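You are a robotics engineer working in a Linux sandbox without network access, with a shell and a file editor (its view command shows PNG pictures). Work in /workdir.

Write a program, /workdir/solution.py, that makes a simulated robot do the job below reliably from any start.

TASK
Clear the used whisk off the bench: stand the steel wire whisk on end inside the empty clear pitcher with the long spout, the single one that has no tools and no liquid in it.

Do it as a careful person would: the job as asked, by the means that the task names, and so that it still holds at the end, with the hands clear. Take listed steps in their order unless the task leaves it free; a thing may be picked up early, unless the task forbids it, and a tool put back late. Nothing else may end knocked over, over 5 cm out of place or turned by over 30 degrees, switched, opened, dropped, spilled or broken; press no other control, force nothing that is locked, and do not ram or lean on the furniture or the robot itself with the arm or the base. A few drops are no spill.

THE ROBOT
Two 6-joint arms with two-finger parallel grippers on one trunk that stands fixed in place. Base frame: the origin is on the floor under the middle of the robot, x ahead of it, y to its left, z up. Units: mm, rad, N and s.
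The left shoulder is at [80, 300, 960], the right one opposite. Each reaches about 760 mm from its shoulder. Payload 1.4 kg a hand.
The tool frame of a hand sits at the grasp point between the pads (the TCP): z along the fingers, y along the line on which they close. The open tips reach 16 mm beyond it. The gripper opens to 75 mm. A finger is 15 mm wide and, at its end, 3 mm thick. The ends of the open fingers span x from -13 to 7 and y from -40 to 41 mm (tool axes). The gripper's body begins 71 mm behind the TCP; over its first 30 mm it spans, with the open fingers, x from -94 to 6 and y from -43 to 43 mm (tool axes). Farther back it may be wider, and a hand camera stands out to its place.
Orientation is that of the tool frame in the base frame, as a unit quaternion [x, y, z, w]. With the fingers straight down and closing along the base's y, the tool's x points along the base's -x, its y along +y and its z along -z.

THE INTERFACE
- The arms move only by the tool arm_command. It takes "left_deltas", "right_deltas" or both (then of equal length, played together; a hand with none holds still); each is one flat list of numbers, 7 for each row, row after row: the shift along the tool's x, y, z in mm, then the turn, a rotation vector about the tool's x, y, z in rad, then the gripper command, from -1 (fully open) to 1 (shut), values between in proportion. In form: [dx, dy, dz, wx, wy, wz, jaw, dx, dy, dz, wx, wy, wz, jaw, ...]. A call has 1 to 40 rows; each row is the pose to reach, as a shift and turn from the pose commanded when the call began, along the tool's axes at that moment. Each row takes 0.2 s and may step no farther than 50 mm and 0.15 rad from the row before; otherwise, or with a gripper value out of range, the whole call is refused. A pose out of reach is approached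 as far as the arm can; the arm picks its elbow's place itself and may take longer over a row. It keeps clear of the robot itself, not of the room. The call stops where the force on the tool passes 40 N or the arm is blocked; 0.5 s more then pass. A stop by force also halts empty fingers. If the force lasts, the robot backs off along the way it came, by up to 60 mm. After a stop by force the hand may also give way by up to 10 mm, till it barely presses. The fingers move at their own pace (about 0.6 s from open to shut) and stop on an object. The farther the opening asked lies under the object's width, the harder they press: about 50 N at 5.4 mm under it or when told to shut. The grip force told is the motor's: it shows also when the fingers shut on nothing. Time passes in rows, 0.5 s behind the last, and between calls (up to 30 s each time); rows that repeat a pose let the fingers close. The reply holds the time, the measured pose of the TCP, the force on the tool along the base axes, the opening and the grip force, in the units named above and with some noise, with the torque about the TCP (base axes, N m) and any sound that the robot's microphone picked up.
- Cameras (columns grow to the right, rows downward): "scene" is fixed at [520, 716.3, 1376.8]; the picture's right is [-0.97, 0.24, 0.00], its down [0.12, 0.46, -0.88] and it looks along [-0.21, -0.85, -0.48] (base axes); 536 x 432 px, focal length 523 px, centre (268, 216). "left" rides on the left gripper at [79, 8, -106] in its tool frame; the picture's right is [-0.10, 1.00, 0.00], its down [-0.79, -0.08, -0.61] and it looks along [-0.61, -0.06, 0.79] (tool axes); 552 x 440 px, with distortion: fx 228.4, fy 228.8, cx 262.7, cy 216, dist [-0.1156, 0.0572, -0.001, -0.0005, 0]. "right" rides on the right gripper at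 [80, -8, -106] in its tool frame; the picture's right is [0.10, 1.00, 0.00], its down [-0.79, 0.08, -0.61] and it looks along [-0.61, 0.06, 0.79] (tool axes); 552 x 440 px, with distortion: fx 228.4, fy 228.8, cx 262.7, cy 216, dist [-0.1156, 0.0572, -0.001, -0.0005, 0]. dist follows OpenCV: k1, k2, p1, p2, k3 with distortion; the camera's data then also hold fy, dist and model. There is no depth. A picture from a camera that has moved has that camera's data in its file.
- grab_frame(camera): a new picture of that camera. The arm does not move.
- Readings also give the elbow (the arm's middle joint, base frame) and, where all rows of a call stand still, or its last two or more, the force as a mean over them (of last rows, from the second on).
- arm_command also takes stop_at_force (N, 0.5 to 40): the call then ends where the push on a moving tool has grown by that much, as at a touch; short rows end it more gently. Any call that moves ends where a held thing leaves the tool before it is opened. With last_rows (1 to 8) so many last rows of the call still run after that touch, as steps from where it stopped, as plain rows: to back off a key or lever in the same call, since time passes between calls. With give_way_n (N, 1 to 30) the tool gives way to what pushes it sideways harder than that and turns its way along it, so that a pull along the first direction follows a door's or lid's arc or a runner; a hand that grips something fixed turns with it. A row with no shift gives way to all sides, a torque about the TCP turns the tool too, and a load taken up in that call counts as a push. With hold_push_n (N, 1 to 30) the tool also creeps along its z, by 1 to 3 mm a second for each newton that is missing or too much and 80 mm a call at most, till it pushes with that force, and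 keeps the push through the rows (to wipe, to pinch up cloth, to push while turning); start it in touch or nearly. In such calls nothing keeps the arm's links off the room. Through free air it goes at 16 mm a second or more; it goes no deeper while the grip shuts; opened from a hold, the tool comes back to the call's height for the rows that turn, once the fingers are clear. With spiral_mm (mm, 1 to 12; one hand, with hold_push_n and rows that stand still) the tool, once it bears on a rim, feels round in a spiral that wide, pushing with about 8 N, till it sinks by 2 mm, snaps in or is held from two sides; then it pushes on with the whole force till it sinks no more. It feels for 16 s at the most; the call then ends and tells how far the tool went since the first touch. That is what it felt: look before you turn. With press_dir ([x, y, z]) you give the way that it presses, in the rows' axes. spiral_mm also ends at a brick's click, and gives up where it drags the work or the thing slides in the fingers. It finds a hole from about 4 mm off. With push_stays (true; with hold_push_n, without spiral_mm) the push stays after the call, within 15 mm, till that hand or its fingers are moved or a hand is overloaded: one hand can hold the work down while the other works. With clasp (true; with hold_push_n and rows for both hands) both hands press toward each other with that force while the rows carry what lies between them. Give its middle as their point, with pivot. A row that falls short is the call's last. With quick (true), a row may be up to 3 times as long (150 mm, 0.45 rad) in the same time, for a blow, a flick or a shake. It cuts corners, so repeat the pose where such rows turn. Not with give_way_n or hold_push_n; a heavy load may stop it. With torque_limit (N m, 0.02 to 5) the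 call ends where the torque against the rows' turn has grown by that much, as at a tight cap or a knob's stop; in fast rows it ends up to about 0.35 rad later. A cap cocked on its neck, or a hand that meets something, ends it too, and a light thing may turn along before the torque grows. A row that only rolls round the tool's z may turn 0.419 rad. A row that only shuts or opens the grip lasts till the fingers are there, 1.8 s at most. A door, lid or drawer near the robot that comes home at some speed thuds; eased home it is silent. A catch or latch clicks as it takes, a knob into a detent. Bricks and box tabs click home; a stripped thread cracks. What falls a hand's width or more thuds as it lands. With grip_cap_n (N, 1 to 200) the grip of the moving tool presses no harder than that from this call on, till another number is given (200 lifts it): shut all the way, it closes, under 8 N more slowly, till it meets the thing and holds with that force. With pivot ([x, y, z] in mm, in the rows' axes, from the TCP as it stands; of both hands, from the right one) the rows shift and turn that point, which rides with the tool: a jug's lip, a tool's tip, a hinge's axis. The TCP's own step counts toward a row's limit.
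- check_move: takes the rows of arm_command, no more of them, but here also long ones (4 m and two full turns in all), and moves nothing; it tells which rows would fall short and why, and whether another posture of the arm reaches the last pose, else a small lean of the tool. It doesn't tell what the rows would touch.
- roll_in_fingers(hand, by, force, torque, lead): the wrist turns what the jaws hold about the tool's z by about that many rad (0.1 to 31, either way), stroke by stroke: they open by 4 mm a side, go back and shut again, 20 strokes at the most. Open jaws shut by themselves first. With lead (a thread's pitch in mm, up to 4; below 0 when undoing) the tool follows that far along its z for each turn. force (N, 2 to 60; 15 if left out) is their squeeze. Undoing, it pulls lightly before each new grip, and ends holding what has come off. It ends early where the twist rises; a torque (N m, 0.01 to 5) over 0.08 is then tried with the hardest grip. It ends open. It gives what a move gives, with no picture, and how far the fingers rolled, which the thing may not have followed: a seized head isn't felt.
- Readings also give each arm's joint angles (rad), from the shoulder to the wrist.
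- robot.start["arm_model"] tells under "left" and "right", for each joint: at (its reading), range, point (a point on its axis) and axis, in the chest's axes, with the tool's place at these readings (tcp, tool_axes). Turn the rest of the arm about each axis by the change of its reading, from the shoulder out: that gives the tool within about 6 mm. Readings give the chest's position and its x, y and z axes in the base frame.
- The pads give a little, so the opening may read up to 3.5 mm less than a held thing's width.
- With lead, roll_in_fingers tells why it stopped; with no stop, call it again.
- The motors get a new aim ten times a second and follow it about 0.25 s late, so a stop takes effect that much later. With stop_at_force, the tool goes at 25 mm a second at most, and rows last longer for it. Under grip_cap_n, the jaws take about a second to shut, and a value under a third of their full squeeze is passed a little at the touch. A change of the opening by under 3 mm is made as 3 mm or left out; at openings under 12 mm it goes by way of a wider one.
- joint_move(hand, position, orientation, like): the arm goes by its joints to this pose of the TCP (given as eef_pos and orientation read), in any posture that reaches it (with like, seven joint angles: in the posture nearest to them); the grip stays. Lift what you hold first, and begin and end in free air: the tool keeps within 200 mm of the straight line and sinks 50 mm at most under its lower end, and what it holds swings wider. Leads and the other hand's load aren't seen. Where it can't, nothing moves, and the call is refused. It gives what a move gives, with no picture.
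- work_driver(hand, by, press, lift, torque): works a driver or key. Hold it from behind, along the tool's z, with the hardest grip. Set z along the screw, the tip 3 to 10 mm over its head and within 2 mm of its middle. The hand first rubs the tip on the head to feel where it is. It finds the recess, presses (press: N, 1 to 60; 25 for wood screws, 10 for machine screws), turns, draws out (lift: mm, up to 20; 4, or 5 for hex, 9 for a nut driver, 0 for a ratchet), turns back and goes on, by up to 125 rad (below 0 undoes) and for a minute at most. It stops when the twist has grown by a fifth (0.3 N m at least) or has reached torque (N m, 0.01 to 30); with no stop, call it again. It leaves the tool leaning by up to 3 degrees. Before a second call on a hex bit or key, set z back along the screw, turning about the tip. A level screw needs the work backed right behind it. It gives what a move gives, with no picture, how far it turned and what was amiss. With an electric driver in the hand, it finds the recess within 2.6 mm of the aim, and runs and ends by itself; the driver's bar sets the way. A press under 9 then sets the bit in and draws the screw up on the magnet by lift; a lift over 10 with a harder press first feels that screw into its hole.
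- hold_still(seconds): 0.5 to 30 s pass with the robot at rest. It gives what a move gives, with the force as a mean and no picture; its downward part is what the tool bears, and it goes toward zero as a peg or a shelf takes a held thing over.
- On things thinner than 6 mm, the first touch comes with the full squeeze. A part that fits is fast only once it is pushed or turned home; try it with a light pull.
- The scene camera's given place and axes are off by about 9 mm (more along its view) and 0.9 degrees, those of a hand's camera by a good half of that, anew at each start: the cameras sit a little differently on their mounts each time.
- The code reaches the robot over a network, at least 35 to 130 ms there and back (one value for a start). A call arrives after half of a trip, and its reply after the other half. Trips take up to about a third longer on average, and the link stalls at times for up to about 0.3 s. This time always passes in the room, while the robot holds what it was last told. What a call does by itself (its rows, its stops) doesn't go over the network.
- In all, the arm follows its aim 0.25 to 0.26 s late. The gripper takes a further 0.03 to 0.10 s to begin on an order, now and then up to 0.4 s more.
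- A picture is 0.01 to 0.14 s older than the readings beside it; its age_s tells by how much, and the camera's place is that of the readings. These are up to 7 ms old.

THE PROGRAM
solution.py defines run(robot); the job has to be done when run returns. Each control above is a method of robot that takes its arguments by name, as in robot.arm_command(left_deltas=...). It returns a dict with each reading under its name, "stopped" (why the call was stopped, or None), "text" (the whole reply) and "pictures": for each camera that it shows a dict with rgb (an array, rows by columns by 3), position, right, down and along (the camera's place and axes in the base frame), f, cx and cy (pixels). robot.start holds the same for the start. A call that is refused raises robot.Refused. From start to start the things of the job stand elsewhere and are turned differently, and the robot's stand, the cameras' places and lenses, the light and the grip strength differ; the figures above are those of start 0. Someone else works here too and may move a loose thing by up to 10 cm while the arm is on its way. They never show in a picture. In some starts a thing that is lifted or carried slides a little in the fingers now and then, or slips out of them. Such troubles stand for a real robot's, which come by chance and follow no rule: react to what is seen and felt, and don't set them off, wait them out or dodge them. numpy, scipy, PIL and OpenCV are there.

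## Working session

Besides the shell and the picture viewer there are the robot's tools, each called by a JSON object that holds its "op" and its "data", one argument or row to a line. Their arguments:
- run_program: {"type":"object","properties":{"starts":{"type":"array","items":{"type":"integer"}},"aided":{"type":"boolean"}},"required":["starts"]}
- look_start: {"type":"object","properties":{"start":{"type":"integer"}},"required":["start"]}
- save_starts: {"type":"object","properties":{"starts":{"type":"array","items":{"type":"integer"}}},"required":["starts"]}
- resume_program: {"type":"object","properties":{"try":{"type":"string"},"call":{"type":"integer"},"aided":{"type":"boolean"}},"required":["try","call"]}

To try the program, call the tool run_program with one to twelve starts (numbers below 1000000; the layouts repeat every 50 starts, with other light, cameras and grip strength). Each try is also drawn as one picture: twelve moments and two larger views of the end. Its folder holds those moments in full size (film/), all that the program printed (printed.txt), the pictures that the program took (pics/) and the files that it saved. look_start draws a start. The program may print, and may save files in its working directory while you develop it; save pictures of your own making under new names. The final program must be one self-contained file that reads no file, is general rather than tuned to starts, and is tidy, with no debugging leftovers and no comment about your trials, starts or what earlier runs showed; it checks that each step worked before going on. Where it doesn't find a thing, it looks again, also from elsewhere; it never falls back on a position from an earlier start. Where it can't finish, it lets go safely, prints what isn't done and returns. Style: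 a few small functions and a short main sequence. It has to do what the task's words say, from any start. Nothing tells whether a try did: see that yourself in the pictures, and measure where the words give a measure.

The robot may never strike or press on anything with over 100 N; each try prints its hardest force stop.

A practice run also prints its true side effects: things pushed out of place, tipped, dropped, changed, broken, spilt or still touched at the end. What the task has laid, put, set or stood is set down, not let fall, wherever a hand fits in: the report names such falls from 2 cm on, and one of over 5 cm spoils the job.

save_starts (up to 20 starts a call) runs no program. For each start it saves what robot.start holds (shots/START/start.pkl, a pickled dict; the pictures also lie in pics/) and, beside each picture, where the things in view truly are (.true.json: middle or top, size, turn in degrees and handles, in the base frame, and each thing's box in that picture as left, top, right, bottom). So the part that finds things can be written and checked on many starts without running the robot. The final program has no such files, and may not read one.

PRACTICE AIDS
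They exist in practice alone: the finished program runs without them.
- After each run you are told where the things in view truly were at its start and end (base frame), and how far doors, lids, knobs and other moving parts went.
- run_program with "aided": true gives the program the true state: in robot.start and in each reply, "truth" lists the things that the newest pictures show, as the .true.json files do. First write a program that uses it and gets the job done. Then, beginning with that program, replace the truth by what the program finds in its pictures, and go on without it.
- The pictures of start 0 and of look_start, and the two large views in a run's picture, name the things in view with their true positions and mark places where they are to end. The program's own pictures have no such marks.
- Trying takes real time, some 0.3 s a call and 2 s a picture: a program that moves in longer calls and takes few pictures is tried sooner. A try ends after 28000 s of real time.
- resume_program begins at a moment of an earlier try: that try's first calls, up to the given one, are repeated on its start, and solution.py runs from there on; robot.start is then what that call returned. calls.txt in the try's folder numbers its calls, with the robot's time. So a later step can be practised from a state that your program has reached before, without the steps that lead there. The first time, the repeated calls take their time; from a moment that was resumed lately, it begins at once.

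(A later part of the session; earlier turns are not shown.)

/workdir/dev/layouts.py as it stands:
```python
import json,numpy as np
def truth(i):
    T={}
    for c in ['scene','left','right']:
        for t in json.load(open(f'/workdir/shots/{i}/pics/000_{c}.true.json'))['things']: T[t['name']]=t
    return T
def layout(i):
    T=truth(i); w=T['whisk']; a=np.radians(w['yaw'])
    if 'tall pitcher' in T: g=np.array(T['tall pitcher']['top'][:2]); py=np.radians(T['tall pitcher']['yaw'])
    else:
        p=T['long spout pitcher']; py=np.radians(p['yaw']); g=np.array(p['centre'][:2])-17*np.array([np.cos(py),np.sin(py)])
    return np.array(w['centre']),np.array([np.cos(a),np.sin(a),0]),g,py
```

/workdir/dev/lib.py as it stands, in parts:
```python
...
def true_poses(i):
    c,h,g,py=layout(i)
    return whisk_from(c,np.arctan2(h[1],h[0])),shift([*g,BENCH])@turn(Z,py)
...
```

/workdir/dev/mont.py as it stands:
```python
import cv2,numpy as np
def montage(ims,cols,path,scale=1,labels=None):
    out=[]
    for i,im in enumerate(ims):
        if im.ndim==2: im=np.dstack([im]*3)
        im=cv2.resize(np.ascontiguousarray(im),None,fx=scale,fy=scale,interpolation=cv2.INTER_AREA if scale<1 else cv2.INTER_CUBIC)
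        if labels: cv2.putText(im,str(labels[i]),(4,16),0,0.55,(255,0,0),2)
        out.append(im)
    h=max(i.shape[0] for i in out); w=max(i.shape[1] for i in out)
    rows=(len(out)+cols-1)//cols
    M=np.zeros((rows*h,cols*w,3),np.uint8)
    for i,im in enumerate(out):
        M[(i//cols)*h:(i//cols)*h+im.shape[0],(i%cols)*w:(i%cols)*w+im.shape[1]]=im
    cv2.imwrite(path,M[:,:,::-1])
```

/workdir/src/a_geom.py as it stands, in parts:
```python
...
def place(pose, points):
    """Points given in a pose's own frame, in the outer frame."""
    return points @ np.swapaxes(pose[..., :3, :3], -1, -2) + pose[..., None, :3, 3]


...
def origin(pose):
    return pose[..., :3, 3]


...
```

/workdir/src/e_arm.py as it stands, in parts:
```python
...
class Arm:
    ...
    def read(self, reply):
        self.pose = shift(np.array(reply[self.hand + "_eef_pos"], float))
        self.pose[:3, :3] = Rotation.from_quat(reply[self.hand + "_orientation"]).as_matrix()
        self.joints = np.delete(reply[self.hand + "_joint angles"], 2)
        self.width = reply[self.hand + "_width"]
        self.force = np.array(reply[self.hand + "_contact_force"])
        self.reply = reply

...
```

```bash
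cd /workdir; sed -n 4,22p runs/007_start6/printed.txt | cut -c1-170; cat dev/mot.py | head -50
```

```text
6.9 r [ 288. -252. 1138.] err [-2.2 -1.7 -1.8] F [ 1.  -0.2  2.5] w 75.1  ([587.0, 281.0, 912.0], 100.0, [887.0, 937.0]) False
10.4 r [ 464. -189. 1160.] err [-3.3 -2.6 -0.6] F [-4.6 -5.5 -5.1] w 75.1  ([587.0, 281.0, 912.0], 100.0, [887.0, 937.0]) False
13.6 r [ 293. -300. 1141.] err [ 3.4 -0.3  0.9] F [1.4 1.3 2.9] w 75.1  ([587.0, 281.0, 912.0], 100.0, [887.0, 937.0]) False
PICK left 9.001957457401838 13.520280339976964
16.6 l [582. 329. 998.] err [16.  -0.8 11.4] F [-1.1 -0.1 -1.2] w 60.0  ([587.0, 281.0, 912.0], 100.0, [887.0, 937.0]) False
18.0 l [578. 326. 934.] err [ 0.2  2.8 -4.1] F [11.5  1.5  4.8] w 60.0  ([587.0, 281.0, 912.0], 100.0, [887.0, 937.0]) False
18.8 l [577. 323. 935.] err [-0.3  2.7 -7. ] F [-2.8  1.3 -2.9] w 60.0  ([587.0, 281.0, 912.0], 100.0, [887.0, 937.0]) False
19.6 l [578. 323. 934.] err [ 0.7  2.6 -2. ] F [9.1 0.6 4.9] w 60.0  ([587.0, 281.0, 912.0], 100.0, [887.0, 937.0]) False
20.5 l [578. 323. 933.] err [0.3 2.7 3.6] F [9.  0.9 4.9] w 60.0  ([587.0, 281.0, 912.0], 100.0, [887.0, 937.0]) False
21.3 l [577. 323. 933.] err [-0.3  2.9  9.3] F [6.5 0.3 5.8] w 60.0  ([587.0, 281.0, 912.0], 100.0, [887.0, 937.0]) False
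touch True
23.4 l [577. 323. 930.] err [-0.   2.6 11.2] F [-2.4  0.9  2.4] w 13.3  ([581.0, 279.0, 912.0], 101.0, [887.0, 937.0]) False
24.6 l [577. 323. 930.] err [-0.   2.6 11.3] F [-1.2  0.6  2.5] w 13.3  ([581.0, 279.0, 912.0], 101.0, [887.0, 937.0]) False
26.1 l [586. 331. 988.] err [20.7  1.2  1.5] F [-7.4 -1.9 -6.8] w 13.3  ([587.0, 285.0, 959.0], 100.0, [933.0, 986.0]) [-21.9 -11.9  -1.5]
PASS
32.0 l [ 544.  159. 1005.] err [-2.   1.9 -1.5] F [-8.7 -1.4 -2.3] w 13.3  ([594.0, 162.0, 978.0], -165.0, [925.0, 1030.0]) [ -4.7  13.1 -10.7]
32.8 l [ 547.  158. 1007.] err [-0.6  2.2 -1. ] F [-7.8 -0.7 -2.5] w 13.3  ([598.0, 162.0, 980.0], -165.0, [927.0, 1032.0]) [ -3.3  13.4 -11.7]
38.2 r [ 498.   72. 1024.] err [-0.7 -2.7  0.4] F [-0.1 -0.2  1.5] w 69.9  ([598.0, 161.0, 980.0], -165.0, [927.0, 1032.0]) False
39.6 r [ 502.  141. 1013.] err [-2.  -2.7  3. ] F [-6.6 -6.1  0.3] w 69.9  ([598.0, 161.0, 980.0], -165.0, [927.0, 1032.0]) False
import pickle
np.set_printoptions(precision=2,suppress=True,linewidth=160)
class Bot:
    def __init__(s,robot):
        s.robot=robot; s.r=robot.start; s.jaw={h:-1.0 for h in SIDE}
        s.cmd={h:s.pose(h) for h in SIDE}; s.log=[]
    def pose(s,h):
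        return np.array(s.r[h+'_eef_pos'],float),Rot.from_quat(s.r[h+'_orientation']).as_matrix()
    def path(s,h,p,R,joint,step):
        p0,R0=s.cmd[h]
        if joint:
            q0,q1=ik(h,p0,R0),ik(h,p,R)
            f=lambda t: fk(h,q0+(q1-q0)*t)
        else:
            w=Rot.from_matrix(R0.T@R).as_rotvec()
            f=lambda t:(p0+(p-p0)*t,R0@Rot.from_rotvec(w*t).as_matrix())
        P=[f(t) for t in np.linspace(0,1,21)]
        n=max(max(np.linalg.norm(a[0]-b[0])/step,Rot.from_matrix(a[1].T@b[1]).magnitude()/0.13) for a,b in zip(P,P[1:]))*20
        return f,int(np.ceil(max(n,1)))
    def move(s,goals,joint=False,step=40,jaw=None,hold=0,**kw):
        F={h:s.path(h,*g,joint,step) for h,g in goals.items()}
        n=max(f[1] for f in F.values())
        ts=list(np.linspace(0,1,n+1)[1:])+[1.0]*hold
        while ts:
            now,ts=ts[:40],ts[40:]; args={}
            for h,(f,_) in F.items():
                if jaw is not None: s.jaw[h]=jaw
                p0,R0=s.cmd[h]; rows=[]
                for t in now:
                    p,R=f(t); rows+=[*(R0.T@(p-p0)),*Rot.from_matrix(R0.T@R).as_rotvec(),s.jaw[h]]
                args[h+'_deltas']=[float(x) for x in rows]; s.cmd[h]=(p,R)
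            s.r=s.robot.arm_command(**args,**kw)
            if s.r['stopped']:
                print('STOP',s.r['stopped'])
                for h in F: s.cmd[h]=s.pose(h)
                break
        for h in F:
            p,R=s.pose(h); print('t',s.r['clock'],h,'at',p,'err',p-goals[h][0],np.degrees(Rot.from_matrix(R@goals[h][1].T).as_rotvec()),'F',s.r[h+'_contact_force'],'w',s.r[h+'_width'],s.r[h+'_gripper_force'],list(s.r['pictures']))
        return s.r
    def look(s,cam,tag=''):
        r=s.robot.grab_frame(camera=cam)
        s.log.append(dict(cam=cam,tag=tag,pic=r['pictures'][cam],truth=r.get('truth'),r={k:v for k,v in s.r.items() if k not in('pictures','arm_model')}))
        return r
    def save(s): pickle.dump(s.log,open('log.pkl','wb'))
def aim(heading,pitch,roll=0):
    return rz(np.radians(heading))@ry(np.radians(180-pitch))@rz(np.radians(roll))
```

```bash
cd /workdir; python - <<'E'
exec(open('/workdir/dev/lib.py').read())
import collections
T0=truth(7)
ref={n:np.array((t.get('centre') or t.get('top'))[:2]) for n,t in T0.items()}
rows=[]
for i in range(50):
    T=truth(i);d=[tuple(np.array((t.get('centre') or t.get('top'))[:2])-ref[n]) for n,t in T.items() if n in ref and 'whisk' not in n and 'pitcher' not in n]
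    dx=collections.Counter(d).most_common(1)
    W,P=true_poses(i);c=place(W,np.array([[0,0,116.5]]))[0]
    if dx: rows.append((i,*dx[0][0],c[0]-dx[0][0][0],origin(P)[0]-dx[0][0][0],c[1]-dx[0][0][1],origin(P)[1]-dx[0][0][1],max(c[0],origin(P)[0])-dx[0][0][0]))
r=np.array(rows);print(r.round().astype(int)[np.argsort(r[:,1])]);print(r.min(0),r.max(0))
al={}
for i,dx,dy,*_ in rows:
    for n,t in truth(int(i)).items():
        c=np.array(t.get('centre') or t.get('top'))-[dx,dy,0]
        if c[0]<830 and 'whisk' not in n: al.setdefault(n,(c.round().tolist(),t['size'],t.get('yaw')))
for n,v in al.items(): print(n,v)
E
```

```text
[[   0    0    0  501  493  196 -110  501]
 [   2    0  -50  474  522  205  -45  522]
 [   3    0  -50  549  560  297    0  560]
 [   7    0    0  455  560  177    0  560]
 [   8    0   50  558  568  296 -109  568]
 [  11    0   50  405  558  154  -68  558]
 [  13    0    0  493  437  397  -51  493]
 [  15    0  -50  508  456  275   16  508]
 [  19    0    0  474  515  248  -22  515]
 [  22    0   50  563  553  276  -98  563]
 [  25    0  -50  446  560  344    0  560]
 [  26    0    0  449  459  410   55  459]
 [  28    0  -50  514  566  274 -141  566]
 [  29    0    0  520  560  364    0  560]
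 [  30    0  -50  408  522  140  125  522]
 [  31    0  -50  402  560  155    0  560]
 [  32    0 -100  560  523  203 -133  560]
 [  33    0  -50  478  461  261  -47  478]
 [  39    0  -50  427  560  162    0  560]
 [  42    0  -50  384  524  248  -25  524]
 [  45    0    0  537  520  282  -92  537]
 [  43    0  -50  406  560  208    0  560]
 [  47    0    0  382  560  339    0  560]
 [  48    0  -50  473  533  252 -111  533]
 [  34   50    0  433  466  216  -76  466]]
[   0.    0. -100.  382.  437.  140. -141.  459.] [ 48.  50.  50. 563. 568. 410. 125. 568.]
tall pitcher ([493.0, -110.0, 904.0], [58.0, 58.0], 100.0)
colour cup ([650.0, -510.0, 939.0], [75.0, 73.0, 78.0], -90.0)
long spout pitcher ([490.0, -93.0, 974.0], [236.0, 120.0, 148.0], 100.0)
black spatula ([709.0, 147.0, 905.0], [206.0, 39.0, 10.0], 11.0)
batter jug ([465.0, 870.0, 980.0], [213.0, 133.0, 160.0], -70.0)
```

```bash
cd /workdir; python - <<'E'
exec(open('/workdir/dev/lib.py').read())
import collections
pos=lambda t:np.array((t.get('centre') or t.get('top'))[:2])
ok=lambda n:'whisk' not in n and 'pitcher' not in n
ref={n:pos(t) for n,t in truth(7).items() if ok(n)};off={}
for k in range(3):
  for i in range(50):
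    T=truth(i);d=[tuple(pos(t)-ref[n]) for n,t in T.items() if n in ref]
    if d:
        off[i]=np.array(collections.Counter(d).most_common(1)[0][0])
        for n,t in T.items():
            if ok(n): ref.setdefault(n,pos(t)-off[i])
print(len(off),[ (i,list(truth(i))) for i in range(50) if i not in off])
print({n:p.tolist() for n,p in ref.items()})
for i,(dx,dy) in off.items():
    W,P=true_poses(i);c=place(W,np.array([[0,0,116.5]]))[0]
    if dx: print(i,dx,dy,(c[:2]-[dx,dy]).round(),(origin(P)[:2]-[dx,dy]).round())
E
```

```text
35 [(4, ['whisk', 'tall pitcher']), (9, ['whisk', 'tall pitcher', 'long spout pitcher']), (10, ['whisk', 'tall pitcher', 'long spout pitcher']), (14, ['whisk', 'tall pitcher', 'long spout pitcher']), (16, ['whisk', 'tall pitcher', 'long spout pitcher']), (18, ['whisk', 'tall pitcher', 'long spout pitcher']), (20, ['whisk', 'tall pitcher', 'long spout pitcher']), (21, ['whisk', 'tall pitcher', 'long spout pitcher']), (24, ['whisk', 'tall pitcher', 'long spout pitcher']), (27, ['whisk', 'tall pitcher', 'long spout pitcher']), (36, ['whisk', 'tall pitcher', 'long spout pitcher']), (37, ['whisk', 'tall pitcher', 'long spout pitcher']), (44, ['whisk', 'tall pitcher', 'long spout pitcher']), (46, ['whisk', 'tall pitcher', 'long spout pitcher']), (49, ['whisk', 'tall pitcher', 'long spout pitcher'])]
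{'colour cup': [650.0, -510.0], 'black spatula': [709.0, 147.0], 'batter jug': [465.0, 870.0], 'infrared thermometer': [710.0, 640.0]}
17 150.0 -200.0 [412. 412.] [485. -69.]
34 50.0 0.0 [433. 216.] [466. -76.]
40 50.0 -50.0 [513. 487.] [560.   0.]
1 150.0 -200.0 [453. 313.] [467. -96.]
6 150.0 -200.0 [437. 481.] [522. -54.]
```

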